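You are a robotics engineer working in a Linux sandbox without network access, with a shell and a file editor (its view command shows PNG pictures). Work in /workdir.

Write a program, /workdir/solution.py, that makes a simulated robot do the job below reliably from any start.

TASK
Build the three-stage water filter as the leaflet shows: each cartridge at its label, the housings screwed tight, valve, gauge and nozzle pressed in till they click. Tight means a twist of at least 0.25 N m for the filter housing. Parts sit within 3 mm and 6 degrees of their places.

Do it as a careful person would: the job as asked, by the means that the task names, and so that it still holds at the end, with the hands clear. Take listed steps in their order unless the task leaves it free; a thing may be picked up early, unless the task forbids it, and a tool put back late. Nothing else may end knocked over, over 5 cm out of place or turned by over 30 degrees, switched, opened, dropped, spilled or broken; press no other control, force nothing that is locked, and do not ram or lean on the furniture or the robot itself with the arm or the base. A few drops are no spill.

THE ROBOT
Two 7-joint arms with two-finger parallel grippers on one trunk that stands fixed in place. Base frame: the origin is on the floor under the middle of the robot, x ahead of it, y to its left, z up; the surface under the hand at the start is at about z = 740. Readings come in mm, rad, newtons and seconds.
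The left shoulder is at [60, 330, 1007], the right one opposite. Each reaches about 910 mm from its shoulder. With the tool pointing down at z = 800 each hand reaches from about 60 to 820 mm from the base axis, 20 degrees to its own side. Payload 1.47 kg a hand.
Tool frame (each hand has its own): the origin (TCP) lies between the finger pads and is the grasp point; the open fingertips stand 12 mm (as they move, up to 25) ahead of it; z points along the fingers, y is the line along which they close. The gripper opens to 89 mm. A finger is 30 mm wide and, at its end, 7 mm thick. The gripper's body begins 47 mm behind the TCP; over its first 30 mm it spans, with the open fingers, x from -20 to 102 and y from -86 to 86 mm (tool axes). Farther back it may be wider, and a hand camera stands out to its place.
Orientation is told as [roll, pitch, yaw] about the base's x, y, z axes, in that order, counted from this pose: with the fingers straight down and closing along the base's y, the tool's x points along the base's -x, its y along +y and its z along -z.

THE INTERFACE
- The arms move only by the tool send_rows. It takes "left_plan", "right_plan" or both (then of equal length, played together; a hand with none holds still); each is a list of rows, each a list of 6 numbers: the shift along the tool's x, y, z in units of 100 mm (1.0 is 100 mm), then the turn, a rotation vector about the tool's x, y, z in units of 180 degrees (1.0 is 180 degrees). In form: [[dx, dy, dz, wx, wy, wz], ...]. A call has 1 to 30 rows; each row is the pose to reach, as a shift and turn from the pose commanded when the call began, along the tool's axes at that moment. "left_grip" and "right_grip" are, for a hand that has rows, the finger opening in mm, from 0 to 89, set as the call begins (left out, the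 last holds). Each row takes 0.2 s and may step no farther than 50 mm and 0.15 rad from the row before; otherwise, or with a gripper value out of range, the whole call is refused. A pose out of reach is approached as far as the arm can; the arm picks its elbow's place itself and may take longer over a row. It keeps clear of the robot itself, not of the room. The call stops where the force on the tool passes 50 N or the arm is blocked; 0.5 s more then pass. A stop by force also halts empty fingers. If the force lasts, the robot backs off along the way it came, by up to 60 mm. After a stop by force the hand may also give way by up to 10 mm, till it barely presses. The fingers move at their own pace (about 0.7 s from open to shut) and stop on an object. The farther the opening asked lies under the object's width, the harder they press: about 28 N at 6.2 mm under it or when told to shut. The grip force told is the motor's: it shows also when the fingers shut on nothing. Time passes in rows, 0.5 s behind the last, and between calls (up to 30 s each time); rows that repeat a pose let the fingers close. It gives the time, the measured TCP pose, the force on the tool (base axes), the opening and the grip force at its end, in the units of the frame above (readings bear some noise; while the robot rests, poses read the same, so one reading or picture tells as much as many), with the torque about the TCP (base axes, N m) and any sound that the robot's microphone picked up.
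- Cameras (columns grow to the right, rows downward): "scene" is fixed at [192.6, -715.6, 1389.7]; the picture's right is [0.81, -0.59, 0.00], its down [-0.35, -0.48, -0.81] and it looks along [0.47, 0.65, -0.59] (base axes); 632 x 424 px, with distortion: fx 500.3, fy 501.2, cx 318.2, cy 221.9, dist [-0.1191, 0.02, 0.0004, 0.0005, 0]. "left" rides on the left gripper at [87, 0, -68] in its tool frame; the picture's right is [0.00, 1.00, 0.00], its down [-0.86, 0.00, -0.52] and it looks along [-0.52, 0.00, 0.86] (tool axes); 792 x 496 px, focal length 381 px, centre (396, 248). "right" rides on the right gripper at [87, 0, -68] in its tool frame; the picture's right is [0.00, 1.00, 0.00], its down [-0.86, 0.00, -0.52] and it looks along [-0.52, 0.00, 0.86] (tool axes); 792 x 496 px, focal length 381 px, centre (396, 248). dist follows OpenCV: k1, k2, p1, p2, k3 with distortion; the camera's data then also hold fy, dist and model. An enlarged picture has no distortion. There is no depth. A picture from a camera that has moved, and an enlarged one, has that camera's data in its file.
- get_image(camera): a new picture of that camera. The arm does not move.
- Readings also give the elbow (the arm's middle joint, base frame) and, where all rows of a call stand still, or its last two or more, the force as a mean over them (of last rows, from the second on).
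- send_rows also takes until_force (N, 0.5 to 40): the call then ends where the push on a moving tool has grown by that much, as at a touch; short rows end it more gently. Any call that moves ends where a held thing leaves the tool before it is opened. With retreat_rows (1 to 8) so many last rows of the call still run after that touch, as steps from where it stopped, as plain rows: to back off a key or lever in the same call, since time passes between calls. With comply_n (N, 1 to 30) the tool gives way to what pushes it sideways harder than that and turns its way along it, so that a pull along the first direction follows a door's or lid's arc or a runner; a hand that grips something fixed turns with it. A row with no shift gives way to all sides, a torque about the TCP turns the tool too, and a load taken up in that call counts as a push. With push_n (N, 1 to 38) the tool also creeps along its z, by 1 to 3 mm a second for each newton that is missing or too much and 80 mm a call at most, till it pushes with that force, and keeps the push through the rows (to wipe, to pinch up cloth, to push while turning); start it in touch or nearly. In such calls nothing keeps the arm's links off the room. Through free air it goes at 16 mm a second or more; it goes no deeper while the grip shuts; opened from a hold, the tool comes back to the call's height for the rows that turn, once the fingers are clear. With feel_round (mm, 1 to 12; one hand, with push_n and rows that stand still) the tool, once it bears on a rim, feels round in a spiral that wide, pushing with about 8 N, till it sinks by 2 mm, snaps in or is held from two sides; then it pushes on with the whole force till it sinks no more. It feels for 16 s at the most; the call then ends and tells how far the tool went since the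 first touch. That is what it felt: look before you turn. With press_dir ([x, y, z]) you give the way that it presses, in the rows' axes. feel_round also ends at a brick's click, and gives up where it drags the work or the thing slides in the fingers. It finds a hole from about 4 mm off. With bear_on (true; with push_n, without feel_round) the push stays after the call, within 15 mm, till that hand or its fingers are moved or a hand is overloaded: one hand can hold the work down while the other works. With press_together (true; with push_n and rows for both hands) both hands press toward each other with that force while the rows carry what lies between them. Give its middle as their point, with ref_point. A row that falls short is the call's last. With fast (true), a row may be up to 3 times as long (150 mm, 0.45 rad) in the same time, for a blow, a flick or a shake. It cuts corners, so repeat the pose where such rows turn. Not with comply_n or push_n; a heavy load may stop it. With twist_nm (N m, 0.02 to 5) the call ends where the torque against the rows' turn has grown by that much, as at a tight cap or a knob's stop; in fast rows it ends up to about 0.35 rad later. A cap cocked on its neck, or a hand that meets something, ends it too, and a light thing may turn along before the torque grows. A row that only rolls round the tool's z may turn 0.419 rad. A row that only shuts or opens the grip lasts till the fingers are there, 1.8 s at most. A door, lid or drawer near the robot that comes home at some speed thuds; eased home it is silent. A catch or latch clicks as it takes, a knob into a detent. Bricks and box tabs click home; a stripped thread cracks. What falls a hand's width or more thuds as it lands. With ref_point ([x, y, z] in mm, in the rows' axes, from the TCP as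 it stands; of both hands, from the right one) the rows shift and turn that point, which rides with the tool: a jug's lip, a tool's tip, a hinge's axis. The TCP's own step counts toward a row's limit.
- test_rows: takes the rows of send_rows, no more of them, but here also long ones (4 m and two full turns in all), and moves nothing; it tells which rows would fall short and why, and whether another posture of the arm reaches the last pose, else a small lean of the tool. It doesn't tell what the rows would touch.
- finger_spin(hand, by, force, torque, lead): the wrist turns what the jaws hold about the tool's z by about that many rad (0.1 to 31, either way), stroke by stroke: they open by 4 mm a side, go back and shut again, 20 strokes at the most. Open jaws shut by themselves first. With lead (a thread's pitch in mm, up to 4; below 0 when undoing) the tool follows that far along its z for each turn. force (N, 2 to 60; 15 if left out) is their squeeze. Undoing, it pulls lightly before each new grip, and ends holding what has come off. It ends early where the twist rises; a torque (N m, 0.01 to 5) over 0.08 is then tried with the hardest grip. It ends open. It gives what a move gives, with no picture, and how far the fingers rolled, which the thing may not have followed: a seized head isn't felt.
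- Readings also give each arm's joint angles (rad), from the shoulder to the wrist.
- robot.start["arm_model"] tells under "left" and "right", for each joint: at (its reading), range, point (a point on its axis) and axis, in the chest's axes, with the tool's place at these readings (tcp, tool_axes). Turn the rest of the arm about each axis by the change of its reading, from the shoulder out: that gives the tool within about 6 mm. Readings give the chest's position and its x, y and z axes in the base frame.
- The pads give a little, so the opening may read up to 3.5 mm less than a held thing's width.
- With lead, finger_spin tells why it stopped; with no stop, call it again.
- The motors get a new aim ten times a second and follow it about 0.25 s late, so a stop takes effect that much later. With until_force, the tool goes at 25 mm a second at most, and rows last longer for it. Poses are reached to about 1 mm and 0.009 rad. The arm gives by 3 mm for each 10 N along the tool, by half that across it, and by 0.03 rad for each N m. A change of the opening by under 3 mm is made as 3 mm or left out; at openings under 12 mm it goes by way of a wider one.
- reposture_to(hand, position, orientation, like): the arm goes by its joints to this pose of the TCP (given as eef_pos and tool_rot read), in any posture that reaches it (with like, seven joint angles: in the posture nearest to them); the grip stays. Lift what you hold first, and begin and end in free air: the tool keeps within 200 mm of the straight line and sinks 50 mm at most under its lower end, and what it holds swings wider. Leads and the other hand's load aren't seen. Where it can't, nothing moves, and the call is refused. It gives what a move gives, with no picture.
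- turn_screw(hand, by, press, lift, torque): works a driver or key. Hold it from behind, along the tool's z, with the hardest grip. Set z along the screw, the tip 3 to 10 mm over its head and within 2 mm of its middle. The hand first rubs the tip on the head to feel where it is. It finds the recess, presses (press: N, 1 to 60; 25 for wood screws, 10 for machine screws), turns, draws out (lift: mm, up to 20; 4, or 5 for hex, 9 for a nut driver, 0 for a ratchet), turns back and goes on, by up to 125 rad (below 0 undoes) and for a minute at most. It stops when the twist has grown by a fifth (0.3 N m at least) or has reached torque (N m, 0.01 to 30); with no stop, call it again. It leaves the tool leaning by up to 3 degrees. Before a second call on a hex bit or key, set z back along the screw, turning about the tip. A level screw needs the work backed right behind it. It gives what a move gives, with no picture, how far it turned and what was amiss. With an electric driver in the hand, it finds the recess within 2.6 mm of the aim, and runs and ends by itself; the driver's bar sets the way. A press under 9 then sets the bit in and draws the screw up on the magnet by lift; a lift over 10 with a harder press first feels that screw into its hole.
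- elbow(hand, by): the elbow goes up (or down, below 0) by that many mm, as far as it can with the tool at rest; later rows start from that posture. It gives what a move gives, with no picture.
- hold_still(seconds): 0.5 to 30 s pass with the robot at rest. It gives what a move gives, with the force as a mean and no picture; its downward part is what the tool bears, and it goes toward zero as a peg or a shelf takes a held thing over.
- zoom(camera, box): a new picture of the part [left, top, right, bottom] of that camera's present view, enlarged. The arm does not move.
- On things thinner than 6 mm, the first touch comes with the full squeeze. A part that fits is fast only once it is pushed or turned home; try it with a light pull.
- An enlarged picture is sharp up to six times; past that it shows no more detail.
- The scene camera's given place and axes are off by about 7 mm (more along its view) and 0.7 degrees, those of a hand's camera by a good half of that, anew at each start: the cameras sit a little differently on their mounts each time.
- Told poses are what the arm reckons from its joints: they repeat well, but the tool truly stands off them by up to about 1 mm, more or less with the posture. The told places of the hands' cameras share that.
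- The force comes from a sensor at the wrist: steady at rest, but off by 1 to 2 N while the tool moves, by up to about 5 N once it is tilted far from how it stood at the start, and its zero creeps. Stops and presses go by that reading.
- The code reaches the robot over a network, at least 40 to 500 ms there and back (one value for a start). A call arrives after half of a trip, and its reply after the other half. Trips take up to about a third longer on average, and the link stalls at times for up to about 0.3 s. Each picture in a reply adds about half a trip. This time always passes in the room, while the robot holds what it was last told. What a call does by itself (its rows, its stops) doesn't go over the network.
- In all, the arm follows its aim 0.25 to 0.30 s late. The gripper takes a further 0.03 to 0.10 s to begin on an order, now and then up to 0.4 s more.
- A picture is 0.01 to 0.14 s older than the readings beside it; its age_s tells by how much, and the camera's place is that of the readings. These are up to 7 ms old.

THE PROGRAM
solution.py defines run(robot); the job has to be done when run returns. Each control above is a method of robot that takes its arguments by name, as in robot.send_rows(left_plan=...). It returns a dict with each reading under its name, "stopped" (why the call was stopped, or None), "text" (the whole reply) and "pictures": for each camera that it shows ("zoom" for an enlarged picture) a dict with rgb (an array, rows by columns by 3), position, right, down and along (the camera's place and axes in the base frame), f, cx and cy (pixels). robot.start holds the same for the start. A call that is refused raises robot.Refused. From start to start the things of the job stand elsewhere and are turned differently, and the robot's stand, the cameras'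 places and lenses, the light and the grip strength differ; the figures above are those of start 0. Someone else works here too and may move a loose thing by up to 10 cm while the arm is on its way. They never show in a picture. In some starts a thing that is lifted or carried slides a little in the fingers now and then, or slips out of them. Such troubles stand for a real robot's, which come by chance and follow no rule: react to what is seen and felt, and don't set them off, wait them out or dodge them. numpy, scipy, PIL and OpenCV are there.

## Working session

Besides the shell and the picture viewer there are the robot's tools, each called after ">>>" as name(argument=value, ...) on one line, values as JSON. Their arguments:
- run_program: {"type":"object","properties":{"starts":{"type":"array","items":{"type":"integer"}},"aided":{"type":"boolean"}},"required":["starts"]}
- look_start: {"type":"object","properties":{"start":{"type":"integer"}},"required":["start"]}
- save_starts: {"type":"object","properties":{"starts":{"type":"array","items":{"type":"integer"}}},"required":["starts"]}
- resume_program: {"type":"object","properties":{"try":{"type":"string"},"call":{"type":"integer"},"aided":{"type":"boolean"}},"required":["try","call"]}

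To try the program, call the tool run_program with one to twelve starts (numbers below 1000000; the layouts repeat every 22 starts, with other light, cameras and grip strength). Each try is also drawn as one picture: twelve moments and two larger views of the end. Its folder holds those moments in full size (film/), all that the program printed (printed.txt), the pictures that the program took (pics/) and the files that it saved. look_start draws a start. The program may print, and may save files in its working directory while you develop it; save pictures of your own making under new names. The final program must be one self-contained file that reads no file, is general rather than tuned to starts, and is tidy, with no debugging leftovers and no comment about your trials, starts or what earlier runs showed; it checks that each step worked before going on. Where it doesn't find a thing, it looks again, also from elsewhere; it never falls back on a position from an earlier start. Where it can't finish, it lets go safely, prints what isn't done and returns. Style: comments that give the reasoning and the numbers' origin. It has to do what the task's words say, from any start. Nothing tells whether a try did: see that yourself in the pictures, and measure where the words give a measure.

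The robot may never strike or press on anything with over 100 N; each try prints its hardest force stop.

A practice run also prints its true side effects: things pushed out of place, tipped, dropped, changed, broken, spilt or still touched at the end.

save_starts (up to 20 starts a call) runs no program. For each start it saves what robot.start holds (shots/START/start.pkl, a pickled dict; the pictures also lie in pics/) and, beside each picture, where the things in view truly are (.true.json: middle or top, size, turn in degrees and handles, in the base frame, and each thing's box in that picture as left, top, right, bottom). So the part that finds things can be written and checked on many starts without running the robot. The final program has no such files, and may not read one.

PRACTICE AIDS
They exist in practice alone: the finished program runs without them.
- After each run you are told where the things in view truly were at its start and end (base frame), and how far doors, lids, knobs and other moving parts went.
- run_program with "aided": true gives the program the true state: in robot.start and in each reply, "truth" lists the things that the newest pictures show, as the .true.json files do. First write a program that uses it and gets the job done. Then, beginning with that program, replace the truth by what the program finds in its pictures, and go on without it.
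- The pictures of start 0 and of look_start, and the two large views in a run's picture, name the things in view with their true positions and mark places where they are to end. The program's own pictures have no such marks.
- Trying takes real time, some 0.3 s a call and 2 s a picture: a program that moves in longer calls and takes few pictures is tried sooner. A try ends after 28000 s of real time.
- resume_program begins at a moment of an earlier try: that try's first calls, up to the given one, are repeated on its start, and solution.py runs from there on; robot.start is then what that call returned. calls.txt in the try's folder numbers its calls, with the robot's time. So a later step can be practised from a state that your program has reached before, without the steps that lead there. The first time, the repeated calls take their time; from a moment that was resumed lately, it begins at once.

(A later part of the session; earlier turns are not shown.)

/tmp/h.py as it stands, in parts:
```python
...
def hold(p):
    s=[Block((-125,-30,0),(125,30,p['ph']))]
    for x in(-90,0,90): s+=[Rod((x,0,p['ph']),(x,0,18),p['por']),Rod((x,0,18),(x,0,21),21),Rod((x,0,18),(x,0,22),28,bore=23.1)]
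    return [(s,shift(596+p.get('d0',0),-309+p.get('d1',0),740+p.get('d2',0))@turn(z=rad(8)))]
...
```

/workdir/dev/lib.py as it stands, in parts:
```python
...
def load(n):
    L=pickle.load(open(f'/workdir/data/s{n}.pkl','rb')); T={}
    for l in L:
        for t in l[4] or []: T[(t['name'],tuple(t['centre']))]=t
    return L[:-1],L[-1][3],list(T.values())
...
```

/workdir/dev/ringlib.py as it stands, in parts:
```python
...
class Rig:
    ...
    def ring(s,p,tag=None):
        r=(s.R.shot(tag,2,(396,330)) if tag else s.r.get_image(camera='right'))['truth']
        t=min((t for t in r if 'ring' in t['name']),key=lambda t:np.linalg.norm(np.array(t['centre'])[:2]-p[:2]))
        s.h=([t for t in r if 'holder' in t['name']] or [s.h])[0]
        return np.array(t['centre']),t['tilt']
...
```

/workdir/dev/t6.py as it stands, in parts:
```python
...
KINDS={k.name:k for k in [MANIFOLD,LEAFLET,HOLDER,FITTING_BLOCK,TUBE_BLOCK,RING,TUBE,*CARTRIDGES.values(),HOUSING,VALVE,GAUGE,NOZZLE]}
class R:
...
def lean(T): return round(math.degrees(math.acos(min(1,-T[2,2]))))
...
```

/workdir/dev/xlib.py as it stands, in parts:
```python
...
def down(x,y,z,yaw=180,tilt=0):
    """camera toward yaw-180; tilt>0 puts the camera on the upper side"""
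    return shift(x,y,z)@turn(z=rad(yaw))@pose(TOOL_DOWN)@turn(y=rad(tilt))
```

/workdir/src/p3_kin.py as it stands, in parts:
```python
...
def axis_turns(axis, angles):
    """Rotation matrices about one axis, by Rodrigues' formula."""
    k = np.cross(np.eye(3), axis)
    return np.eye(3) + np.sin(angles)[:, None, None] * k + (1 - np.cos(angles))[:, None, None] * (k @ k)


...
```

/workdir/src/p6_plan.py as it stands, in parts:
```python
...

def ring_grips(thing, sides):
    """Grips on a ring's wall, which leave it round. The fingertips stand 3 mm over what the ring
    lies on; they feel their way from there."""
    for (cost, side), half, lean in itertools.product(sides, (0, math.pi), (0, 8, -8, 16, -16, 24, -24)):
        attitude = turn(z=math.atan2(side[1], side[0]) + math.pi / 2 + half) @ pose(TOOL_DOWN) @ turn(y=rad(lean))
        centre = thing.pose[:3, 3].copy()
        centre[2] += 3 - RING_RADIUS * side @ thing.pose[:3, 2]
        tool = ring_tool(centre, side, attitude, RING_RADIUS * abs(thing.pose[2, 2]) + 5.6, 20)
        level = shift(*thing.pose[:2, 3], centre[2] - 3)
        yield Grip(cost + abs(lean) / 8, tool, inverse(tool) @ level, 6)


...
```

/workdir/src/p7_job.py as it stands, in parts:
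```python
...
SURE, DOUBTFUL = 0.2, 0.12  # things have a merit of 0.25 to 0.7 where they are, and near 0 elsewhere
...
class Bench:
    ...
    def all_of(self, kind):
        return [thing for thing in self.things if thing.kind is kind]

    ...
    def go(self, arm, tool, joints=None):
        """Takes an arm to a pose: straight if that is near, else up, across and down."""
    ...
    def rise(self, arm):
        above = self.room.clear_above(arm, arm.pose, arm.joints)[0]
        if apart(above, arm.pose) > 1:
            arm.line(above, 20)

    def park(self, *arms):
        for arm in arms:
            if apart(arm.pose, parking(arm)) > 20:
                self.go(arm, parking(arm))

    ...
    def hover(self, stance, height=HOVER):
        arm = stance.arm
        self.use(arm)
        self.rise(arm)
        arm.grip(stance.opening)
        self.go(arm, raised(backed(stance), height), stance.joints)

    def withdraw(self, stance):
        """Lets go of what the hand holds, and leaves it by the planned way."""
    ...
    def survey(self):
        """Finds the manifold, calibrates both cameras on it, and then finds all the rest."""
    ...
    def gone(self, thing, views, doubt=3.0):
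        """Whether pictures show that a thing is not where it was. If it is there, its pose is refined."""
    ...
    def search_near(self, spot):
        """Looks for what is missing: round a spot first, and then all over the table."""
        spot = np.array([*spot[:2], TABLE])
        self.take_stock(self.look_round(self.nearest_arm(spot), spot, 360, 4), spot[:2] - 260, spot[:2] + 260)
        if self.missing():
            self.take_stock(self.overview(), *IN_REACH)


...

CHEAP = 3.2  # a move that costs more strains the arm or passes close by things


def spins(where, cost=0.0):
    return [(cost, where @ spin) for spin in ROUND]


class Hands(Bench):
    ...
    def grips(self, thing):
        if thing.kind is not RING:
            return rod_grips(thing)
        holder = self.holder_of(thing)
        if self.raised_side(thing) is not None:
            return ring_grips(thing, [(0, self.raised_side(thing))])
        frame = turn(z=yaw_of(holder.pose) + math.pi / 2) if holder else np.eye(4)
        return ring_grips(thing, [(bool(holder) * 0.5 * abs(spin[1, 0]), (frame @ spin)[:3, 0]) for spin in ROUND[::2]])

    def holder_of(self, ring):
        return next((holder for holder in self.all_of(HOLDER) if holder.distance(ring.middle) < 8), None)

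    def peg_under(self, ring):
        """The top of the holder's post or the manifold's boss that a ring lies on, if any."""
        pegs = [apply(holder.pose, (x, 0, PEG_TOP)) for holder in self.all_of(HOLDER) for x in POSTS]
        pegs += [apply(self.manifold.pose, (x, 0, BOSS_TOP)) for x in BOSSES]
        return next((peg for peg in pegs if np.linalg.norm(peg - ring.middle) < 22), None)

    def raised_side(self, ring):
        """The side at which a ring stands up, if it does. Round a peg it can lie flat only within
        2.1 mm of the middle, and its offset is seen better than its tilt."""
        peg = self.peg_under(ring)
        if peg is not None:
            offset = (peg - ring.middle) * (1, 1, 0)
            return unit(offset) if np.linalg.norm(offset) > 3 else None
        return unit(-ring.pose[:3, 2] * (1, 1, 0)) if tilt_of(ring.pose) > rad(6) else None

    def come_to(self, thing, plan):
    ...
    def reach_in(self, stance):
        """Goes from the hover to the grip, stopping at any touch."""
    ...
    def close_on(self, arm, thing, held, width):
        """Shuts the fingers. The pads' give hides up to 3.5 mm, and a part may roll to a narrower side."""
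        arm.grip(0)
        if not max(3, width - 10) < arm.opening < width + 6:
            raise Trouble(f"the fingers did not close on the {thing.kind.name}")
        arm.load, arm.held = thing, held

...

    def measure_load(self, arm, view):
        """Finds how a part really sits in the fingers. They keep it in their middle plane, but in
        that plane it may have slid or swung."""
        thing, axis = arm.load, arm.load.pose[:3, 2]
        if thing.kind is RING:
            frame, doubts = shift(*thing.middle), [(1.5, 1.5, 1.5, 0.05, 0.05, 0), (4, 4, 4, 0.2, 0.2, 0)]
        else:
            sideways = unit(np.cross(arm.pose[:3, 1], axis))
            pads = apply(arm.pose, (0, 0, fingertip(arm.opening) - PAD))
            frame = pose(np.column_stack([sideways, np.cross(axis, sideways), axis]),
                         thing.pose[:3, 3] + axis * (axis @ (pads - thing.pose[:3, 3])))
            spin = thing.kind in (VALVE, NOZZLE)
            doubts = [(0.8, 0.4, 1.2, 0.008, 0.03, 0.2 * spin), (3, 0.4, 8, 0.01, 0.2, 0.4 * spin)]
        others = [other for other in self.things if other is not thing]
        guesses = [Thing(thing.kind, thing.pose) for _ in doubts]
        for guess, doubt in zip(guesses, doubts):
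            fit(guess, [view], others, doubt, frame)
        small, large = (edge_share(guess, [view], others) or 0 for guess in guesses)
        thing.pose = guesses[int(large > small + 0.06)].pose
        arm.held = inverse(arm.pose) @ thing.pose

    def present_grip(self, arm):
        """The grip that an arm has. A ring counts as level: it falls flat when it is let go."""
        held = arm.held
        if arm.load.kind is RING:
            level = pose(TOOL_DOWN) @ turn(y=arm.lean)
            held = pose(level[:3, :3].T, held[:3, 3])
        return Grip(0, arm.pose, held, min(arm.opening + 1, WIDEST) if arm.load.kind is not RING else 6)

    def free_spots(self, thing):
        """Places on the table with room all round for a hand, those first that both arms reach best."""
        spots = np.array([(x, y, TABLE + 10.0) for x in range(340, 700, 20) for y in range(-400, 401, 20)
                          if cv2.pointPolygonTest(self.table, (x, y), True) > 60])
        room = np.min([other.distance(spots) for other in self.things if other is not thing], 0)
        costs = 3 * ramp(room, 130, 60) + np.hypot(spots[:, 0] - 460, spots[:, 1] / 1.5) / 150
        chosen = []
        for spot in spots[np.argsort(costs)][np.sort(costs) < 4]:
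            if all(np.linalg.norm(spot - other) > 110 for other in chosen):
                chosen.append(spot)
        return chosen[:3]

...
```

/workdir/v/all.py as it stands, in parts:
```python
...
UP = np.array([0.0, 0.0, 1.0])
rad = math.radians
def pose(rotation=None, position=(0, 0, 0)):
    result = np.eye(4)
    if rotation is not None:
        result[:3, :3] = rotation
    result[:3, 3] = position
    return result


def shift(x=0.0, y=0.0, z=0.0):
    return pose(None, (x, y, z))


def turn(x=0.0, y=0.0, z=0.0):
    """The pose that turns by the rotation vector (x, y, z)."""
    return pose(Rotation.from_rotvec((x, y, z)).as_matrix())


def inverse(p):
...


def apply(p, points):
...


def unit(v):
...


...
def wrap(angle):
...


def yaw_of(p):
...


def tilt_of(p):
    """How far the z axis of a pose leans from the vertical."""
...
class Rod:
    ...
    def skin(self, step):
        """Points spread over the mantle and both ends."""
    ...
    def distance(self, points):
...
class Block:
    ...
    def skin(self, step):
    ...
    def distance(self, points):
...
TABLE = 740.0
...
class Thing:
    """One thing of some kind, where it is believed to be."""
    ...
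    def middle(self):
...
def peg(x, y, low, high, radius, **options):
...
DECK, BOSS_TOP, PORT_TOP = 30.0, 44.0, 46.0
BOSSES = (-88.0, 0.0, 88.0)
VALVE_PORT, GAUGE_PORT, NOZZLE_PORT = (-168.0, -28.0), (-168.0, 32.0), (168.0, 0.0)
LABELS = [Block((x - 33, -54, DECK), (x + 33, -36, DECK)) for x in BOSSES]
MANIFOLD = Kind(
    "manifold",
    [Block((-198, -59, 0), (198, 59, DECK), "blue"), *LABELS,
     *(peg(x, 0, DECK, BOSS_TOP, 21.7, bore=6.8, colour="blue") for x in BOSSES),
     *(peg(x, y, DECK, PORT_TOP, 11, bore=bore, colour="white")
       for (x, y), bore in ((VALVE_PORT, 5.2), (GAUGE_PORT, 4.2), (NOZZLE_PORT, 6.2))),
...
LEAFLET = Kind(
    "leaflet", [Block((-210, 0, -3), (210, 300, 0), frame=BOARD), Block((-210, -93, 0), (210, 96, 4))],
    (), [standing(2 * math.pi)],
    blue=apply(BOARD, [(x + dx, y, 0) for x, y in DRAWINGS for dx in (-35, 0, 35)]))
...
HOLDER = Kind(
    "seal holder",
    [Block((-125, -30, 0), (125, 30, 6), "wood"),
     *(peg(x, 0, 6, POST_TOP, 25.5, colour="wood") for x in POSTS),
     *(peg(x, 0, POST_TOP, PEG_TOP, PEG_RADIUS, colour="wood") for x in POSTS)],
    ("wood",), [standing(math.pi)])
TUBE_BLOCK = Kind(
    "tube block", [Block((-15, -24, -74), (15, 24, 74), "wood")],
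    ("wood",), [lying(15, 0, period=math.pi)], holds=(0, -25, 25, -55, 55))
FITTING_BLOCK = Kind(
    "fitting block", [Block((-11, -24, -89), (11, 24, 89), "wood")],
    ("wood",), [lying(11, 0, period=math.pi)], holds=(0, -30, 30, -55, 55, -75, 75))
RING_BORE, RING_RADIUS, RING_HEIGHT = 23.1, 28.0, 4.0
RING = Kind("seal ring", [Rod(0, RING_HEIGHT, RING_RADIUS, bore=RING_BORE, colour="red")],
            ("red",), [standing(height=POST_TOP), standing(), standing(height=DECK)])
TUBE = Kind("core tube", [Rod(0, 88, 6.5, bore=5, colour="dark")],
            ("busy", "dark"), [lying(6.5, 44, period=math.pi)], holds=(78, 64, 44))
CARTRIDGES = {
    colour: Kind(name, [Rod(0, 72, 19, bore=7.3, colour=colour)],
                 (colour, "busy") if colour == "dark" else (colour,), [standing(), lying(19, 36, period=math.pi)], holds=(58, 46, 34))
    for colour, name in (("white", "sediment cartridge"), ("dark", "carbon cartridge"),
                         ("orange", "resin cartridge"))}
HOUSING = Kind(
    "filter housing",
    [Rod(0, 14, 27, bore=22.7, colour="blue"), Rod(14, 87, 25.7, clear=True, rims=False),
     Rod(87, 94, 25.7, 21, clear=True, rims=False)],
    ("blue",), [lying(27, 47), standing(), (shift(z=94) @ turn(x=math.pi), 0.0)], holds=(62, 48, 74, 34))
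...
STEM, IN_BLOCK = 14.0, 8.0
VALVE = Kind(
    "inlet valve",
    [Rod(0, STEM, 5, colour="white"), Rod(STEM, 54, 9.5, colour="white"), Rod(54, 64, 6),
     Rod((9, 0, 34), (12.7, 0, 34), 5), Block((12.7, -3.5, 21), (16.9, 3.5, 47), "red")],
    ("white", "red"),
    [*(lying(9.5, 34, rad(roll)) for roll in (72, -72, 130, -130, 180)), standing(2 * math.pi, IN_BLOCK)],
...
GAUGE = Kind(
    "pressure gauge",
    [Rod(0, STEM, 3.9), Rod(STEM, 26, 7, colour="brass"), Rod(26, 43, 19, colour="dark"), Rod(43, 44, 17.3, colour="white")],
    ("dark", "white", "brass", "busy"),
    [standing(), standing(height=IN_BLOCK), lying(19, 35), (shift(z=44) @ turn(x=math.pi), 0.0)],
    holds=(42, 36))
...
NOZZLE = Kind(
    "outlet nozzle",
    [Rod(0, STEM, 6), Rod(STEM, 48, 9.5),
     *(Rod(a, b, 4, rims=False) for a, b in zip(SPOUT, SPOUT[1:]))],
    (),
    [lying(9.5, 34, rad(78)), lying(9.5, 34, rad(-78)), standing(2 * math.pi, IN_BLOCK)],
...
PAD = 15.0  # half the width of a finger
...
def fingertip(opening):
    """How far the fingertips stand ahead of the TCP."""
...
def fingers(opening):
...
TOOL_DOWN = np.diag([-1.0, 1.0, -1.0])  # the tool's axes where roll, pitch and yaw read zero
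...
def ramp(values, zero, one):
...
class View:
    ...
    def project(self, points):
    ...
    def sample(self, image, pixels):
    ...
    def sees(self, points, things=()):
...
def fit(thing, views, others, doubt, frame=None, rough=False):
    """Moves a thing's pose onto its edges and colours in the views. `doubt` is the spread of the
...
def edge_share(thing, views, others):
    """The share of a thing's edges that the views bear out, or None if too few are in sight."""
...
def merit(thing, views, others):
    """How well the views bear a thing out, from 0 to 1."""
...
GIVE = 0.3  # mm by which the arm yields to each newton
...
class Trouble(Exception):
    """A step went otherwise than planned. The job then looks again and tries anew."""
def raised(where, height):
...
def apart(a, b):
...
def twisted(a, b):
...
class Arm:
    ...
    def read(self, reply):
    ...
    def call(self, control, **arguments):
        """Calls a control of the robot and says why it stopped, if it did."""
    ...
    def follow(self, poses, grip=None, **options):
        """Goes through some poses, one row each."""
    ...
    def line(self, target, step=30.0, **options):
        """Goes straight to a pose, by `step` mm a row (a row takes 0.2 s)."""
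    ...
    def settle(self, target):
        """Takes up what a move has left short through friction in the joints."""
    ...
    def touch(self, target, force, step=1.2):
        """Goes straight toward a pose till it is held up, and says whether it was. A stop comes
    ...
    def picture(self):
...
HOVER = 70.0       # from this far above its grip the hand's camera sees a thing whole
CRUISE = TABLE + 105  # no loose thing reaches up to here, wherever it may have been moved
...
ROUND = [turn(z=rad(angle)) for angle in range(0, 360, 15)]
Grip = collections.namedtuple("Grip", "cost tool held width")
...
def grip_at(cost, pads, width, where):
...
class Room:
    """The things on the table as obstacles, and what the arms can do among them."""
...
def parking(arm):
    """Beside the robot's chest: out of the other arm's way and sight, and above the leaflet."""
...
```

```bash
cd /workdir; python3 - <<'EOF'
s=open('src/p7_job.py').read()
s=s[:s.index('    def measure_load(self')]
s=s.replace('''        peg = self.peg_under(ring)
        if peg is not None:
            offset = (peg - ring.middle) * (1, 1, 0)
            return unit(offset) if np.linalg.norm(offset) > 3 else None
        return unit(-ring.pose[:3, 2] * (1, 1, 0)) if tilt_of(ring.pose) > rad(6) else None
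''','''        peg = self.peg_under(ring)
        if peg is not None and np.linalg.norm((peg - ring.middle)[:2]) > 3:
            return unit((peg - ring.middle) * (1, 1, 0))
        return unit(-ring.pose[:3, 2] * (1, 1, 0)) if tilt_of(ring.pose) > rad(8) else None
''')
s=s.replace('''CHEAP = 3.2  # a move that costs more strains the arm or passes close by things


def spins(where, cost=0.0):
    return [(cost, where @ spin) for spin in ROUND]
''','''ONE_SIDED = (VALVE, NOZZLE)  # their turn about their own axis shows in their shape
''')
s+='''    def measure_load(self, arm, view):
        """Finds how a part really sits in the fingers. They keep it in their middle plane, but in
        that plane it may have slid or swung. Of a ring only the middle counts: let go, it falls flat."""
        thing, axis = arm.load, arm.load.pose[:3, 2]
        others = [other for other in self.things if other is not thing]
        small, large = (Thing(thing.kind, thing.pose) for _ in range(2))
        if thing.kind is RING:
            fit(large, [view], others, (3, 3, 3, 0.1, 0.1, 0))
            thing.pose = shift(*(large.middle - thing.middle)[:2]) @ thing.pose
        else:
            sideways = unit(np.cross(arm.pose[:3, 1], axis))
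            pads = apply(arm.pose, (0, 0, fingertip(arm.opening) - PAD))
            frame = pose(np.column_stack([sideways, np.cross(axis, sideways), axis]),
                         thing.pose[:3, 3] + axis * (axis @ (pads - thing.pose[:3, 3])))
            spin = thing.kind in ONE_SIDED
            fit(small, [view], others, (0.8, 0.4, 1.2, 0.008, 0.03, 0.2 * spin), frame)
            fit(large, [view], others, (3, 0.4, 8, 0.01, 0.2, 0.4 * spin), frame)
            slid = (edge_share(large, [view], others) or 0) > (edge_share(small, [view], others) or 0) + 0.06
            thing.pose = (large if slid else small).pose
        arm.held = inverse(arm.pose) @ thing.pose

    def put(self, arm, goals, rise=HOVER):
        """The stance in which an arm's load gets to one of some poses."""
        grip = Grip(0, arm.pose, arm.held, 6 if arm.load.kind is RING else arm.opening + 1)
        stance = self.room.put(arm, arm.load, grip, goals, rise)
        if not stance:
            raise Trouble(f"the {arm.load.kind.name} is held so that it can't be set down")
        return stance

    def table_poses(self, thing):
        """Groups of poses in which a thing could rest on the free table, with room all round for a
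        hand. Its present attitude comes first, and the places that both arms reach best."""
        spots = np.array([(x, y, TABLE + 10.0) for x in range(340, 700, 20) for y in range(-400, 401, 20)
                          if cv2.pointPolygonTest(self.table, (x, y), True) > 60])
        room = np.min([other.distance(spots) for other in self.things if other is not thing], 0)
        costs, chosen = 3 * ramp(room, 130, 50) + np.hypot(spots[:, 0] - 460, spots[:, 1] / 1.5) / 150, []
        for i in np.argsort(costs):
            if room[i] > 55 and all(np.linalg.norm(spots[i] - spot) > 110 for spot in chosen):
                chosen.append(spots[i])
        rests = [rest for rest, _ in thing.kind.rests if rest[2, 2] > -0.5 and apply(rest, thing.kind.fine)[:, 2].min() < 1]
        if abs(thing.pose[2, 2]) < 0.25:
            rests.insert(0, shift(*-thing.middle[:2], -apply(thing.pose, thing.kind.fine)[:, 2].min()) @ thing.pose)
        for rest, spot in itertools.product(rests, chosen[:3]):
            yield [shift(*spot[:2], TABLE) @ spin @ rest for spin in ROUND[::2]]

    def set_down(self, arm, goals):
        """Sets the load down gently on the table, and sees where it has come to rest."""
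        thing, stance = arm.load, self.put(arm, goals)
        self.go(arm, raised(stance.tool, 40), stance.joints)
        arm.touch(raised(stance.tool, -6), 3)
        self.withdraw(stance)
        thing.pose = raised(thing.pose, TABLE - apply(thing.pose, thing.kind.fine)[:, 2].min())
        if self.gone(thing, [arm.picture()], 6):
            self.things.remove(thing)
            raise Trouble(f"the {thing.kind.name} has rolled away")

    def from_above(self, thing, tips, width, spins=ROUND, turning=0.0):
        """A move in which an upright hand takes a standing part, its fingertips `tips` mm over
        that part's foot, and turns it where it stands."""
        grips = [grip_at(0, thing.pose @ shift(z=tips + PAD) @ spin @ pose(TOOL_DOWN), width, thing.pose) for spin in spins]
        move = self.room.move(thing, grips, [(0, thing.pose @ turn(z=turning))], HOVER)
        if not move:
            raise Trouble(f"no hand gets at the {thing.kind.name} from above")
        return move

    def feel_top(self, thing):
        """Sets shut fingers on a standing part. Returns the arm and how high the part's foot is."""
        top = thing.kind.fine[:, 2].max()
        stance = self.from_above(thing, top + 6, 0).pick._replace(opening=0, back=0)
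        arm = stance.arm
        self.hover(stance, 10)
        arm.touch(raised(stance.tool, -20), 3)
        return arm, arm.pose[2, 3] - fingertip(0) - top


# ---------------------------------------------------------------------------
# The job.
# ---------------------------------------------------------------------------

CHEAP = 3.2      # a move that costs more strains the arm or passes close by things
TIGHT = 0.45     # N m: the 0.25 asked for, and room for the thread's friction and the sensor's error
HARDEST = 46.0   # N: push fits take up to 45, and the robot stops at 50
ATTEMPTS = 8


class Place:
    """Where a part belongs. Over the manifold's foot, its lower end meets what guides it at the
    height `entry`, is let go at `rest`, and ends at `home`."""

    def __init__(self, kind, frame, entry, rest, home):
        self.kind, self.frame, self.entry, self.rest, self.home = kind, frame, entry, rest, home
        self.thing, self.done = None, False
        self.goals = [(0, raised(frame, rest) @ spin) for spin in ROUND]
        self.rise = max(entry - rest + 28, HOVER)


def upright(where):
    """The attitude nearest to a pose's in which its z axis points up."""
    axis = np.cross(where[:3, 2], UP)
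    return turn(*unit(axis) * tilt_of(where)) @ pose(where[:3, :3])


class Job(Hands):
    def __init__(self, robot):
        super().__init__(robot)
        self.places = []
        self.last_spot = None

    def lay_out(self, views):
        """The places in the leaflet's order. Each cartridge has the colour of its label."""
        def at(x, y=0.0, facing=0.0):
            return self.manifold.pose @ shift(x, y) @ turn(z=rad(facing))

        def share(label, colour):
            points = apply(self.manifold.pose, label.skin(3))
            return sum(view.sample(view.colours[colour], view.project(points)[0])[view.sees(points, self.things)].sum(dtype=float)
                       for view in views)

        colours = max(itertools.permutations(CARTRIDGES), key=lambda order: np.prod([1 + share(*pair) for pair in zip(LABELS, order)]))
        tube_top = DECK + 88
        self.places = [
            *(Place(RING, at(x), BOSS_TOP, BOSS_TOP + 3, DECK) for x in BOSSES),
            *(Place(TUBE, at(x), BOSS_TOP, DECK, DECK) for x in BOSSES),
            *(Place(CARTRIDGES[colour], at(x), tube_top, BOSS_TOP, BOSS_TOP) for x, colour in zip(BOSSES, colours)),
            *(Place(HOUSING, at(x), tube_top, BOSS_TOP - 3, DECK + RING_HEIGHT) for x in BOSSES),
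            *(Place(kind, at(*port, facing), PORT_TOP, PORT_TOP - 4.5, PORT_TOP - STEM)
              for kind, port, facing in ((VALVE, VALVE_PORT, -90), (GAUGE, GAUGE_PORT, 0), (NOZZLE, NOZZLE_PORT, 0)))]

    # --- getting a part into a hand ---

    def direct(self, thing, place, room=None, limit=9.0):
        return (room or self.room).move(thing, self.grips(thing), place.goals, place.rise, limit)

    def detour(self, thing, place, room, limit):
        """A stopover on the table from which a part goes to its place easily: the plan for the way
        there, and the poses that will do."""
        room = Room(self.arms, [other for other in room.things if other is not thing])
        for poses in itertools.islice(self.table_poses(thing), 6):
            alike = abs(poses[0][2, 2]) > 0.5 and thing.kind not in ONE_SIDED
            onward = [self.direct(Thing(thing.kind, where), place, room, CHEAP) for where in poses[:1 if alike else None]]
            goals = [(move.cost / 2, where) for move, where in zip(itertools.cycle(onward), poses) if move]
            for grips in (self.grips, loose_grips)[:1 if thing.kind is RING else 2] if goals else ():
                def plan(grips=grips, goals=goals):
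                    return self.room.move(thing, grips(thing), goals, HOVER, limit)

                if plan():
                    return plan, goals
        return None

    def bring_near(self, thing, place, room):
        """Takes a part to a stopover if that makes its way easier. Says whether it has a way then."""
        self.last_spot = thing.middle
        direct = self.direct(thing, place, room)
        if direct and direct.cost < CHEAP:
            return True
        detour = self.detour(thing, place, room, direct.cost if direct else 9.0)
        if detour:
            plan, goals = detour
            self.set_down(self.take(thing, plan), goals)
        return bool(direct or detour)

    def prepare(self):
        """The housings will bar the way to fittings that lie behind the manifold, so those are
        fetched beforehand. One that is hemmed in may be free once another has gone."""
        places = [place for place in self.places if place.kind in (VALVE, GAUGE, NOZZLE)]
        built = [Thing(HOUSING, raised(place.frame, place.home)) for place in self.places if place.kind is HOUSING]
        staying = (MANIFOLD, LEAFLET, HOLDER, TUBE_BLOCK, FITTING_BLOCK, VALVE, GAUGE, NOZZLE)
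        for _ in range(2):
            for place in list(places):
                room = Room(self.arms, built + [thing for thing in self.things if thing.kind in staying])
                if all(self.bring_near(thing, place, room) for thing in self.all_of(place.kind)):
                    places.remove(place)

    def fetch(self, place):
        """Takes a part for a place, and returns the arm. One that lies on the manifold is in the way."""
        loose = [thing for thing in self.all_of(place.kind) if not thing.fitted]
        if not loose:
            raise Trouble(f"no {place.kind.name} is to be seen")
        loose = [thing for thing in loose if self.manifold.distance(thing.skin).min() < 3] or loose
        thing = min(loose, key=lambda thing: getattr(self.direct(thing, place), "cost", 99)) if len(loose) > 1 else loose[0]
        self.bring_near(thing, place, self.room)
        return self.take(thing, lambda: self.direct(thing, place))

    # --- fitting it ---

    def mouth(self, place, view):
        """Where a part's lower end has to enter, as seen in the same picture as the part: so the
        errors of the arm and the camera cancel. A core tube may lean in its bore."""
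        manifold = Thing(MANIFOLD, self.manifold.pose)
        fit(manifold, [view], [thing for thing in self.things if thing is not self.manifold], (0.8, 0.8, 0.5, 0, 0, 0))
        foot = manifold.pose @ inverse(self.manifold.pose) @ place.frame
        if place.kind in CARTRIDGES.values():
            tube = min(self.all_of(TUBE), key=lambda tube: apart(tube.pose, foot))
            tube.pose = raised(foot, DECK)
            fit(tube, [view], self.things, (0.3, 0.3, 0.3, 0.015, 0.015, 0), raised(foot, BOSS_TOP - 7))
            return apply(tube.pose, (0, 0, place.entry - DECK)), foot[:3, 3]
        return apply(foot, (0, 0, place.entry)), foot[:3, 3]

    def insert(self, arm, place):
        """Aims the load at its place, lowers it by feel, and lets it go."""
        thing, goals = arm.load, place.goals
        for gap in (28, 8, 8):
            stance = self.put(arm, goals, place.rise)
            over = raised(stance.tool, place.entry - place.rest + gap + 8 * (thing.kind is RING))
            self.go(arm, over, stance.joints)
            arm.settle(over)
            self.last_spot, view = thing.middle, arm.picture()
            self.measure_load(arm, view)
            mouth, foot = self.mouth(place, view)
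            attitude = upright(thing.pose)
            goals = [(3 * twisted(spin, np.eye(4)), shift(*foot + place.rest * UP) @ attitude @ spin) for spin in ROUND]
            if gap < 28 and tilt_of(thing.pose) < rad(3) and np.linalg.norm((thing.pose[:3, 3] - mouth)[:2]) < 4:
                break

        def tool(point):
            return shift(*point) @ attitude @ inverse(arm.held)

        arm.settle(tool(mouth + (12 if thing.kind is RING else 4) * UP))
        if thing.kind is RING:
            # The inner finger comes to rest on the boss, and from there the ring falls round it.
            arm.touch(tool(mouth - 3 * UP), 2, 0.8)
        else:
            self.lower(arm, foot[2] + place.rest, [tool(mouth - 6 * UP), tool(foot + (place.rest - 4) * UP)])
        arm.follow([raised(arm.pose, 1)])
        self.withdraw(stance)
        self.see_in_place(thing, place, arm.picture(), place.home if thing.kind is RING else place.rest)
        place.thing, thing.fitted = thing, True

    @staticmethod
    def lower(arm, height, way):
        """Lowers the load till it rests. Where a rim holds it up, the hand feels round for the hole."""
        for tool in way:
            if arm.touch(tool, 3.5):
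                break
        for _ in range(3):
            if arm.load.pose[2, 3] < height + 1.8:
                return
            arm.follow([arm.pose] * 2, push_n=9, feel_round=4, press_dir=(-arm.pose[2, :3]).tolist())
            arm.follow([raised(arm.pose, 2.5)])
            arm.touch(raised(arm.pose, height - 4 - arm.load.pose[2, 3]), 3.5)
        if arm.load.pose[2, 3] > height + 3:
            raise Trouble(f"the {arm.load.kind.name} does not go into its place")

    def see_in_place(self, thing, place, view, height):
        """Makes sure that a part stands at its place, and finds which way it faces."""
        others = [other for other in self.things if other is not thing]
        seat, spin = raised(place.frame, height), thing.kind in ONE_SIDED
        guesses = [Thing(thing.kind, seat @ way) for way in (ROUND[::2] if spin else ROUND[:1])]
        for guess in guesses:
            fit(guess, [view], others, (0.8, 0.8, 1, 0.02, 0.02, 0.2 * spin), seat)
        best = max(guesses, key=lambda guess: merit(guess, [view], others))
        worth = merit(best, [view], others)
        if thing.kind is RING:
            cocked = [Thing(RING, seat @ way @ shift(3, 0, 7.5) @ turn(y=rad(16))) for way in ROUND[::3]]
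            for guess in cocked:
                fit(guess, [view], others, (3, 3, 1, 0.06, 0.06, 0))
            guess = max(cocked, key=lambda guess: merit(guess, [view], others))
            if merit(guess, [view], others) > worth + 0.03 and tilt_of(guess.pose) > rad(8):
                thing.pose = guess.pose
                raise Trouble("the seal ring lies cocked on its boss")
        if worth < DOUBTFUL:
            self.things.remove(thing)
            place.thing = None
            raise Trouble(f"the {thing.kind.name} is not at its place")
        thing.pose = shift(*seat[:3, 3]) @ upright(best.pose)

    def tighten(self, place):
        """Screws a housing down on its ring. The thread's pitch is 3 mm."""
        thing = place.thing
        stance = self.from_above(thing, 76, 54).pick
        arm = stance.arm
        self.hover(stance, 40)
        self.reach_in(stance)
        for _ in range(2):
            tight = "torque" in arm.call("finger_spin", hand=arm.name, by=22, force=20, torque=TIGHT, lead=3)
            if tight:
                break
        self.withdraw(stance)
        thing.pose = raised(place.frame, place.home)
        if not tight:
            raise Trouble("the housing does not come tight")

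    def turn_and_press(self, place):
        """Turns a fitting the way the leaflet shows, and presses it in. It is held by its thin top,
        so that the fingertips bear on its shoulder where the push is more than the grip can hold."""
        thing = place.thing
        tips, width, spins = {VALVE: (56, 12, ROUND), NOZZLE: (50, 8, ROUND[::12])}[thing.kind]
        move = self.from_above(thing, tips, width, spins, wrap(yaw_of(place.frame) - yaw_of(thing.pose)))
        arm = move.pick.arm
        self.hover(move.pick, 45)
        self.reach_in(move.pick)
        self.close_on(arm, thing, move.grip.held, width)
        # The wrist's last joint says which way round is within its range.
        error = wrap(yaw_of(place.frame) - yaw_of(thing.pose))
        error += 2 * math.pi * round((move.pick.joints[6] - move.put.joints[6] - error) / (2 * math.pi))
        start = arm.pose
        for share in (1 / 3, 2 / 3, 1) if abs(error) > 1.5 else (1,):
            arm.line(start @ turn(z=-share * error))
        self.press(arm)
        self.withdraw(move.pick)
        self.see_in_place(thing, place, arm.picture(), place.home)

    @staticmethod
    def press(arm):
        """Presses down, 5 N more at a time, till there is a click, and eases off."""
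        clicks, idle = arm.clicks, arm.force[2]
        for _ in range(30):
            push = arm.force[2] - idle
            if push > HARDEST or arm.clicks > clicks and push > 8:
                break
            arm.follow([raised(arm.pose, -GIVE * min(5, HARDEST + 1.5 - push))])
        arm.follow([raised(arm.pose, GIVE * (arm.force[2] - idle))])

    def finish(self, place):
        """Screws or presses home a part that stands in its place, and feels whether it is down."""
        thing = place.thing
        if thing.kind is HOUSING:
            self.tighten(place)
        elif thing.kind in ONE_SIDED:
            for _ in range(3):
                self.turn_and_press(place)
                if abs(wrap(yaw_of(place.frame) - yaw_of(thing.pose))) < rad(3):
                    break
        if place.home != place.rest and thing.kind is not RING:
            arm, foot = self.feel_top(thing)
            if thing.kind is GAUGE:
                height = arm.pose[2, 3]
                self.press(arm)
                foot += arm.pose[2, 3] - height
                thing.pose = raised(place.frame, place.home)
            arm.line(raised(arm.pose, 20))
            if abs(foot - TABLE - place.home) > 2.5:
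                raise Trouble(f"the {thing.kind.name} is {foot - TABLE - place.home:.0f} mm short of home")

    def fill(self, place):
        if not place.thing:
            arm = next((arm for arm in self.arms if arm.load), None) or self.fetch(place)
            self.insert(arm, place)
        self.finish(place)
        place.done = True

    # --- when something goes wrong ---

    def free_hand(self, arm):
        """Leaves an arm empty and above the things."""
        if arm.load and not arm.load.fitted:
            self.rise(arm)
            self.set_down(arm, [(i, where) for i, poses in enumerate(self.table_poses(arm.load)) for where in poses])
        arm.load = None
        if apart(arm.pose, parking(arm)) > 20:
            arm.grip(arm.opening + 14)
            self.rise(arm)

    def recover(self):
        for arm in self.arms:
            self.free_hand(arm)
        self.search_near(self.last_spot)

    def persist(self, step, *arguments):
        """Does a step. After trouble it frees the hands, looks again and tries anew."""
        for attempt in range(ATTEMPTS):
            try:
                if attempt:
                    self.recover()
                return step(*arguments)
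            except Trouble as trouble:
                print(f"Trying again, as {trouble}.")
        raise Trouble(f"{ATTEMPTS} attempts have failed")

    def build(self):
        self.lay_out(self.survey())
        for place in self.places:
            if place is self.places[3]:
                self.persist(self.prepare)
            self.persist(self.fill, place)


def run(robot):
    job = Job(robot)
    try:
        job.build()
    except Trouble as trouble:
        print(f"Giving up, as {trouble}. Not fitted:", ", ".join(place.kind.name for place in job.places if not place.done))
    job.park(*job.arms)
'''
open('src/p7_job.py','w').write(s)
EOF
cat > dev/t10.py <<'EOF'
exec(open('/workdir/dev/t6.py').read().split("if __name__")[0])
class Dry(Job):
    def __init__(s,n):
        super().__init__(R(n)); K,s.table,m=pickle.load(open(f'/workdir/data/w{n}.pkl','rb'))
        s.things+=[Thing(KINDS[k],p) for k,p in K]; s.manifold=s.things[0]; s.manifold.fitted=True; s.room.cruise=CRUISE; s.out=f'{n}:'
    def take(s,t,plan):
        m=s.m=plan()
        if not m: raise Trouble('nomove')
        k=t.kind; s.out+=f' {k.name[0]}{k.name.split()[-1][0]}{m.pick.arm.name[0].upper()}{lean(m.pick.tool)}/{lean(m.put.tool)}({m.cost:.1f})'
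        if k in (VALVE,GAUGE,NOZZLE): s.out+=f'w{m.grip.width:.0f}'
        t.pose=m.put.tool@m.grip.held; return m.pick.arm
    def set_down(s,arm,goals): s.out+='>'
    def insert(s,arm,place): place.thing=s.m.thing; place.thing.fitted=True
    def finish(s,place):
        t=place.thing
        if t.kind is HOUSING: s.from_above(t,76,54)
        if t.kind in ONE_SIDED: s.from_above(t,*{VALVE: (56, 12, ROUND), NOZZLE: (50, 8, ROUND[::12])}[t.kind],wrap(yaw_of(place.frame)-yaw_of(t.pose)))
        if t.kind in(HOUSING,VALVE,GAUGE,NOZZLE): s.from_above(t,t.kind.fine[:,2].max()+6,0)
        t.pose=raised(place.frame,place.home)
if __name__=='__main__':
  for n in map(int,sys.argv[1:]):
    t0=time.time(); j=Dry(n); j.lay_out([])
    for p in j.places:
        if p is j.places[3]: j.out+=' ['; j.prepare(); j.out+=' ]'
        try: j.fill(p)
        except Trouble as e:
            j.out+=f' !!{p.kind.name}:{e}'; t=[t for t in j.all_of(p.kind) if not t.fitted][0]; t.pose=raised(p.frame,p.home); t.fitted=True
    print(j.out,f'{time.time()-t0:.0f}s',flush=True)
EOF
export OMP_NUM_THREADS=1 OPENBLAS_NUM_THREADS=1; timeout 550 python3 -m cProfile -s cumtime dev/t10.py 0 | head -45
```

```text
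0: !!seal ring:nomove !!seal ring:nomove !!seal ring:nomove [ ivL30/30(0.9)w65> ] ctR15/15(0.1) ctR15/15(0.1) ctR15/15(0.1) scL15/15(0.1) ccL30/30(0.2) rcL30/30(0.2) fhL0/0(0.0) fhL60/30(0.4) fhL30/60(0.5) ivL50/40(0.3)w26 pgR40/40(1.4)w38 onR50/40(0.4)w19 59s
         38599458 function calls (38564214 primitive calls) in 59.386 seconds

   Ordered by: cumulative time

   ncalls  tottime  percall  cumtime  percall filename:lineno(function)
    398/1    0.004    0.000   59.401   59.401 {built-in method builtins.exec}
        1    0.000    0.000   59.401   59.401 t10.py:1(<module>)
       92    0.091    0.001   58.719    0.638 all.py:1163(move)
       69    0.030    0.000   47.376    0.687 all.py:1659(direct)
       15    0.000    0.000   43.668    2.911 all.py:1863(fill)
       15    0.001    0.000   43.085    2.872 all.py:1702(fetch)
       18    0.000    0.000   38.341    2.130 all.py:1678(bring_near)
     5749    0.307    0.000   29.356    0.005 all.py:1135(stance)
        4    0.001    0.000   25.579    6.395 all.py:1662(detour)
    11502    7.626    0.001   21.946    0.002 all.py:1107(gaps)
      510    0.053    0.000   18.830    0.037 all.py:1120(reachable)
      326    0.033    0.000   17.885    0.055 all.py:1150(put)
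      969    2.642    0.003   17.859    0.018 all.py:470(solve)
    27303    4.442    0.000   16.468    0.001 all.py:453(forward)
29146/19585    0.019    0.000   15.199    0.001 {built-in method builtins.all}
        1    0.000    0.000   15.162   15.162 all.py:1690(prepare)
        6    0.000    0.000   15.162    2.527 all.py:1699(<genexpr>)
    16772    0.335    0.000   12.271    0.001 all.py:465(slopes)
       16    0.002    0.000   11.686    0.730 t10.py:6(take)
   191121    2.519    0.000   10.886    0.000 all.py:437(axis_turns)
       12    0.003    0.000   10.811    0.901 all.py:1671(plan)
65510/55139    0.013    0.000   10.119    0.000 {built-in method builtins.min}
       15    0.000    0.000   10.108    0.674 all.py:1708(<lambda>)
       15    0.000    0.000    9.780    0.652 all.py:1710(<lambda>)
   236723    2.869    0.000    9.678    0.000 numeric.py:1556(cross)
    27988    0.515    0.000    7.503    0.000 all.py:1019(rod_grips)
    30742    0.171    0.000    6.662    0.000 all.py:290(distance)
  1381948    6.519    0.000    6.519    0.000 {method 'reduce' of 'numpy.ufunc' objects}
   720190    1.673    0.000    6.213    0.000 numeric.py:1482(moveaxis)
    10021    0.377    0.000    6.018    0.001 all.py:984(body)
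   329568    1.453    0.000    5.601    0.000 _linalg.py:2623(norm)
   715073    5.485    0.000    5.586    0.000 all.py:42(apply)
    42960    0.693    0.000    5.165    0.000 all.py:1002(lowered)
  1440380    2.420    0.000    3.795    0.000 numeric.py:1420(normalize_axis_tuple)
   100880    2.112    0.000    2.952    0.000 all.py:157(distance)
    51255    0.551    0.000    2.669    0.000 all.py:197(distance)
      850    0.055    0.000    2.525    0.003 all.py:1057(loose_grips)
   201228    0.079    0.000    2.469    0.000 all.py:279(skin)
  1026559    1.515    0.000    2.097    0.000 _twodim_base_impl.py:176(eye)
```

```bash
cd /workdir; python3 - <<'EOF'
s=open('src/p6_plan.py').read()
s=s.replace('''def ring_grips(thing, sides):
    """Grips on a ring's wall, which leave it round. The fingertips stand 3 mm over what the ring
    lies on; they feel their way from there."""
''','''def ring_grips(thing, sides, floor):
    """Grips on a ring's wall, which leave it round. The fingertips stand 3 mm over its underside,
    or over the `floor` inside it; they feel their way from there."""
''')
s=s.replace('''        centre[2] += 3 - RING_RADIUS * side @ thing.pose[:3, 2]
''','''        centre[2] = 3 + max(centre[2] - RING_RADIUS * side @ thing.pose[:3, 2], floor)
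''')
open('src/p6_plan.py','w').write(s)
s=open('src/p7_job.py').read()
s=s.replace('''        holder = self.holder_of(thing)
        if self.raised_side(thing) is not None:
            return ring_grips(thing, [(0, self.raised_side(thing))])
        frame = turn(z=yaw_of(holder.pose) + math.pi / 2) if holder else np.eye(4)
        return ring_grips(thing, [(bool(holder) * 0.5 * abs(spin[1, 0]), (frame @ spin)[:3, 0]) for spin in ROUND[::2]])
''','''        holder, peg, side = self.holder_of(thing), self.peg_under(thing), self.raised_side(thing)
        frame = turn(z=yaw_of(holder.pose) + math.pi / 2) if holder else np.eye(4)
        sides = [(bool(holder) * 0.5 * abs(spin[1, 0]), (frame @ spin)[:3, 0]) for spin in ROUND[::2]]
        return ring_grips(thing, sides if side is None else [(0, side)], TABLE if peg is None else peg[2])
''')
open('src/p7_job.py','w').write(s)
s=open('src/p3_kin.py').read()
s=s.replace('''    k = np.cross(np.eye(3), axis)
''','''    x, y, z = axis
    k = np.array([[0, -z, y], [z, 0, -x], [-y, x, 0]])
''')
open('src/p3_kin.py','w').write(s)
EOF
export OMP_NUM_THREADS=1 OPENBLAS_NUM_THREADS=1; (timeout 570 python3 dev/t10.py 0 2 4 6 8 10 12 14 16 18 20 > v/o1.txt 2>&1 &) ; timeout 570 python3 dev/t10.py 1 3 5 7 9 11 13 15 17 19 21 > v/o2.txt 2>&1; cat v/o1.txt v/o2.txt
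```

```text
0: srR0/0(0.8) srR0/0(0.8) srR0/0(0.8) [ ivL30/30(0.9)w65> ] ctR15/15(0.1) ctR15/15(0.1) ctR15/15(0.1) scL15/15(0.1) ccL30/30(0.2) rcL30/30(0.2) fhL0/0(0.0) fhL60/30(0.4) fhL30/60(0.5) ivL50/40(0.3)w26 pgR40/40(1.4)w38 onR50/40(0.4)w19 31s
2: srR0/0(0.8) srR0/0(0.8) srR0/0(0.9) [ pgR15/15(2.2)w37> onR30/30(1.0)w82> ivR30/30(1.0)w64> ] ctR15/15(0.1) ctR15/15(0.1) ctR15/15(0.1) scL15/15(0.1) ccL30/30(0.2) rcR0/0(0.0) fhL15/15(0.1) fhR60/30(0.5) fhL15/75(1.1) ivL30/60(0.5)w26 pgL60/30(0.4)w38 onL30/60(0.6)w19 125s
1: srL0/0(1.4) srR0/0(0.9) srR0/0(0.8) [ ivL15/15(0.9)w50> onR30/30(0.9)w78> ] ctR30/30(0.2) ctR15/15(0.1) ctR15/15(0.1) scL0/0(0.0) ccL30/30(0.2) rcL15/15(0.1) fhL30/60(0.5) fhR60/30(0.8) fhL30/60(0.7) ivL60/30(0.4)w26 pgL30/30(1.1)w38 onR60/30(0.3)w19 51s
3: srR0/0(0.8) srR0/0(0.8) srR0/0(0.8) [ ivR30/30(0.9)w27> pgR15/15(0.1)w38> ] ctR15/15(0.1) ctR15/15(0.1) ctR15/15(0.1) scL0/0(0.0) ccL15/15(0.1) rcR15/15(0.1) fhL50/40(0.4) fhL50/40(1.0) fhL0/90(2.1) ivL30/60(0.4)w26 pgL0/0(0.0)w38 onR40/40(0.9)w19 40s
5: srR0/0(0.8) srR0/0(0.8) srR0/0(1.4) [ ivR15/15(2.2)w26> onR0/0(1.4)w80> ] ctR15/15(0.1) ctR15/15(0.1) ctR15/15(0.1) scL15/15(0.1) ccL15/15(0.1) rcR15/15(0.1) fhL30/60(0.4) fhL60/30(0.5) fhL50/40(1.2) ivR30/60(0.4)w26 pgR40/40(1.2)w38 onL60/30(0.5)w19 47s
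7: srR0/0(0.8) srR0/0(0.8) srR0/0(0.8) [ ivR30/30(0.9)w46> pgR0/0(0.7)w39> ] ctR15/15(0.1) ctR15/15(0.1) ctR15/15(0.0) scR0/0(0.0) ccL30/30(0.2) rcR0/0(0.0) fhL40/50(0.4) fhL40/50(0.7) fhL0/90(2.1) ivR50/40(0.4)w26 pgL60/30(0.4)w38 onR40/50(0.4)w19 47s
9: srR0/0(0.8) srR0/0(0.8) srR0/0(0.8) [ ] ctR15/15(0.1) ctR15/15(0.1) ctR15/15(0.1) scL0/0(0.0) ccL15/15(0.1) rcL30/30(0.2) fhL30/60(0.5) fhL40/50(0.9) fhL12/90(2.7) ivR30/60(0.5)w26 pgR40/40(1.2)w38 onR40/50(0.4)w19 22s
11: srR0/0(0.8) srR0/0(0.8) srR0/0(0.8) [ onR31/31(1.2)w49> ] ctR15/15(0.1) ctR15/15(0.1) ctR15/15(0.1) scL0/0(0.1) ccL15/15(0.1) rcR15/15(0.1) fhL15/15(0.1) fhL50/40(0.5) fhL0/90(1.8) ivR30/60(0.5)w26 pgR30/30(0.8)w38 onL40/50(0.5)w19 36s
Traceback (most recent call last):
  File "/workdir/dev/t10.py", line 25, in <module>
    try: j.fill(p)
         ~~~~~~^^^
  File "/workdir/v/all.py", line 1867, in fill
    self.finish(place)
    ~~~~~~~~~~~^^^^^^^
  File "/workdir/dev/t10.py", line 17, in finish
    if t.kind in ONE_SIDED: s.from_above(t,*{VALVE: (56, 12, ROUND), NOZZLE: (50, 8, ROUND[::12])}[t.kind],wrap(yaw_of(place.frame)-yaw_of(t.pose)))
                            ~~~~~~~~~~~~^^^^^^^^^^^^^^^^^^^^^^^^^^^^^^^^^^^^^^^^^^^^^^^^^^^^^^^^^^^^^^^^^^^^^^^^^^^^^^^^^^^^^^^^^^^^^^^^^^^^^^^^^^^^
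  File "/workdir/v/all.py", line 1591, in from_above
    raise Trouble(f"no hand gets at the {thing.kind.name} from above")
Trouble: no hand gets at the inlet valve from above

During handling of the above exception, another exception occurred:

Traceback (most recent call last):
  File "/workdir/dev/t10.py", line 27, in <module>
    j.out+=f' !!{p.kind.name}:{e}'; t=[t for t in j.all_of(p.kind) if not t.fitted][0]; t.pose=raised(p.frame,p.home); t.fitted=True
                                      ~~~~~~~~~~~~~~~~~~~~~~~~~~~~~~~~~~~~~~~~~~~~~^^^
IndexError: list index out of range
```

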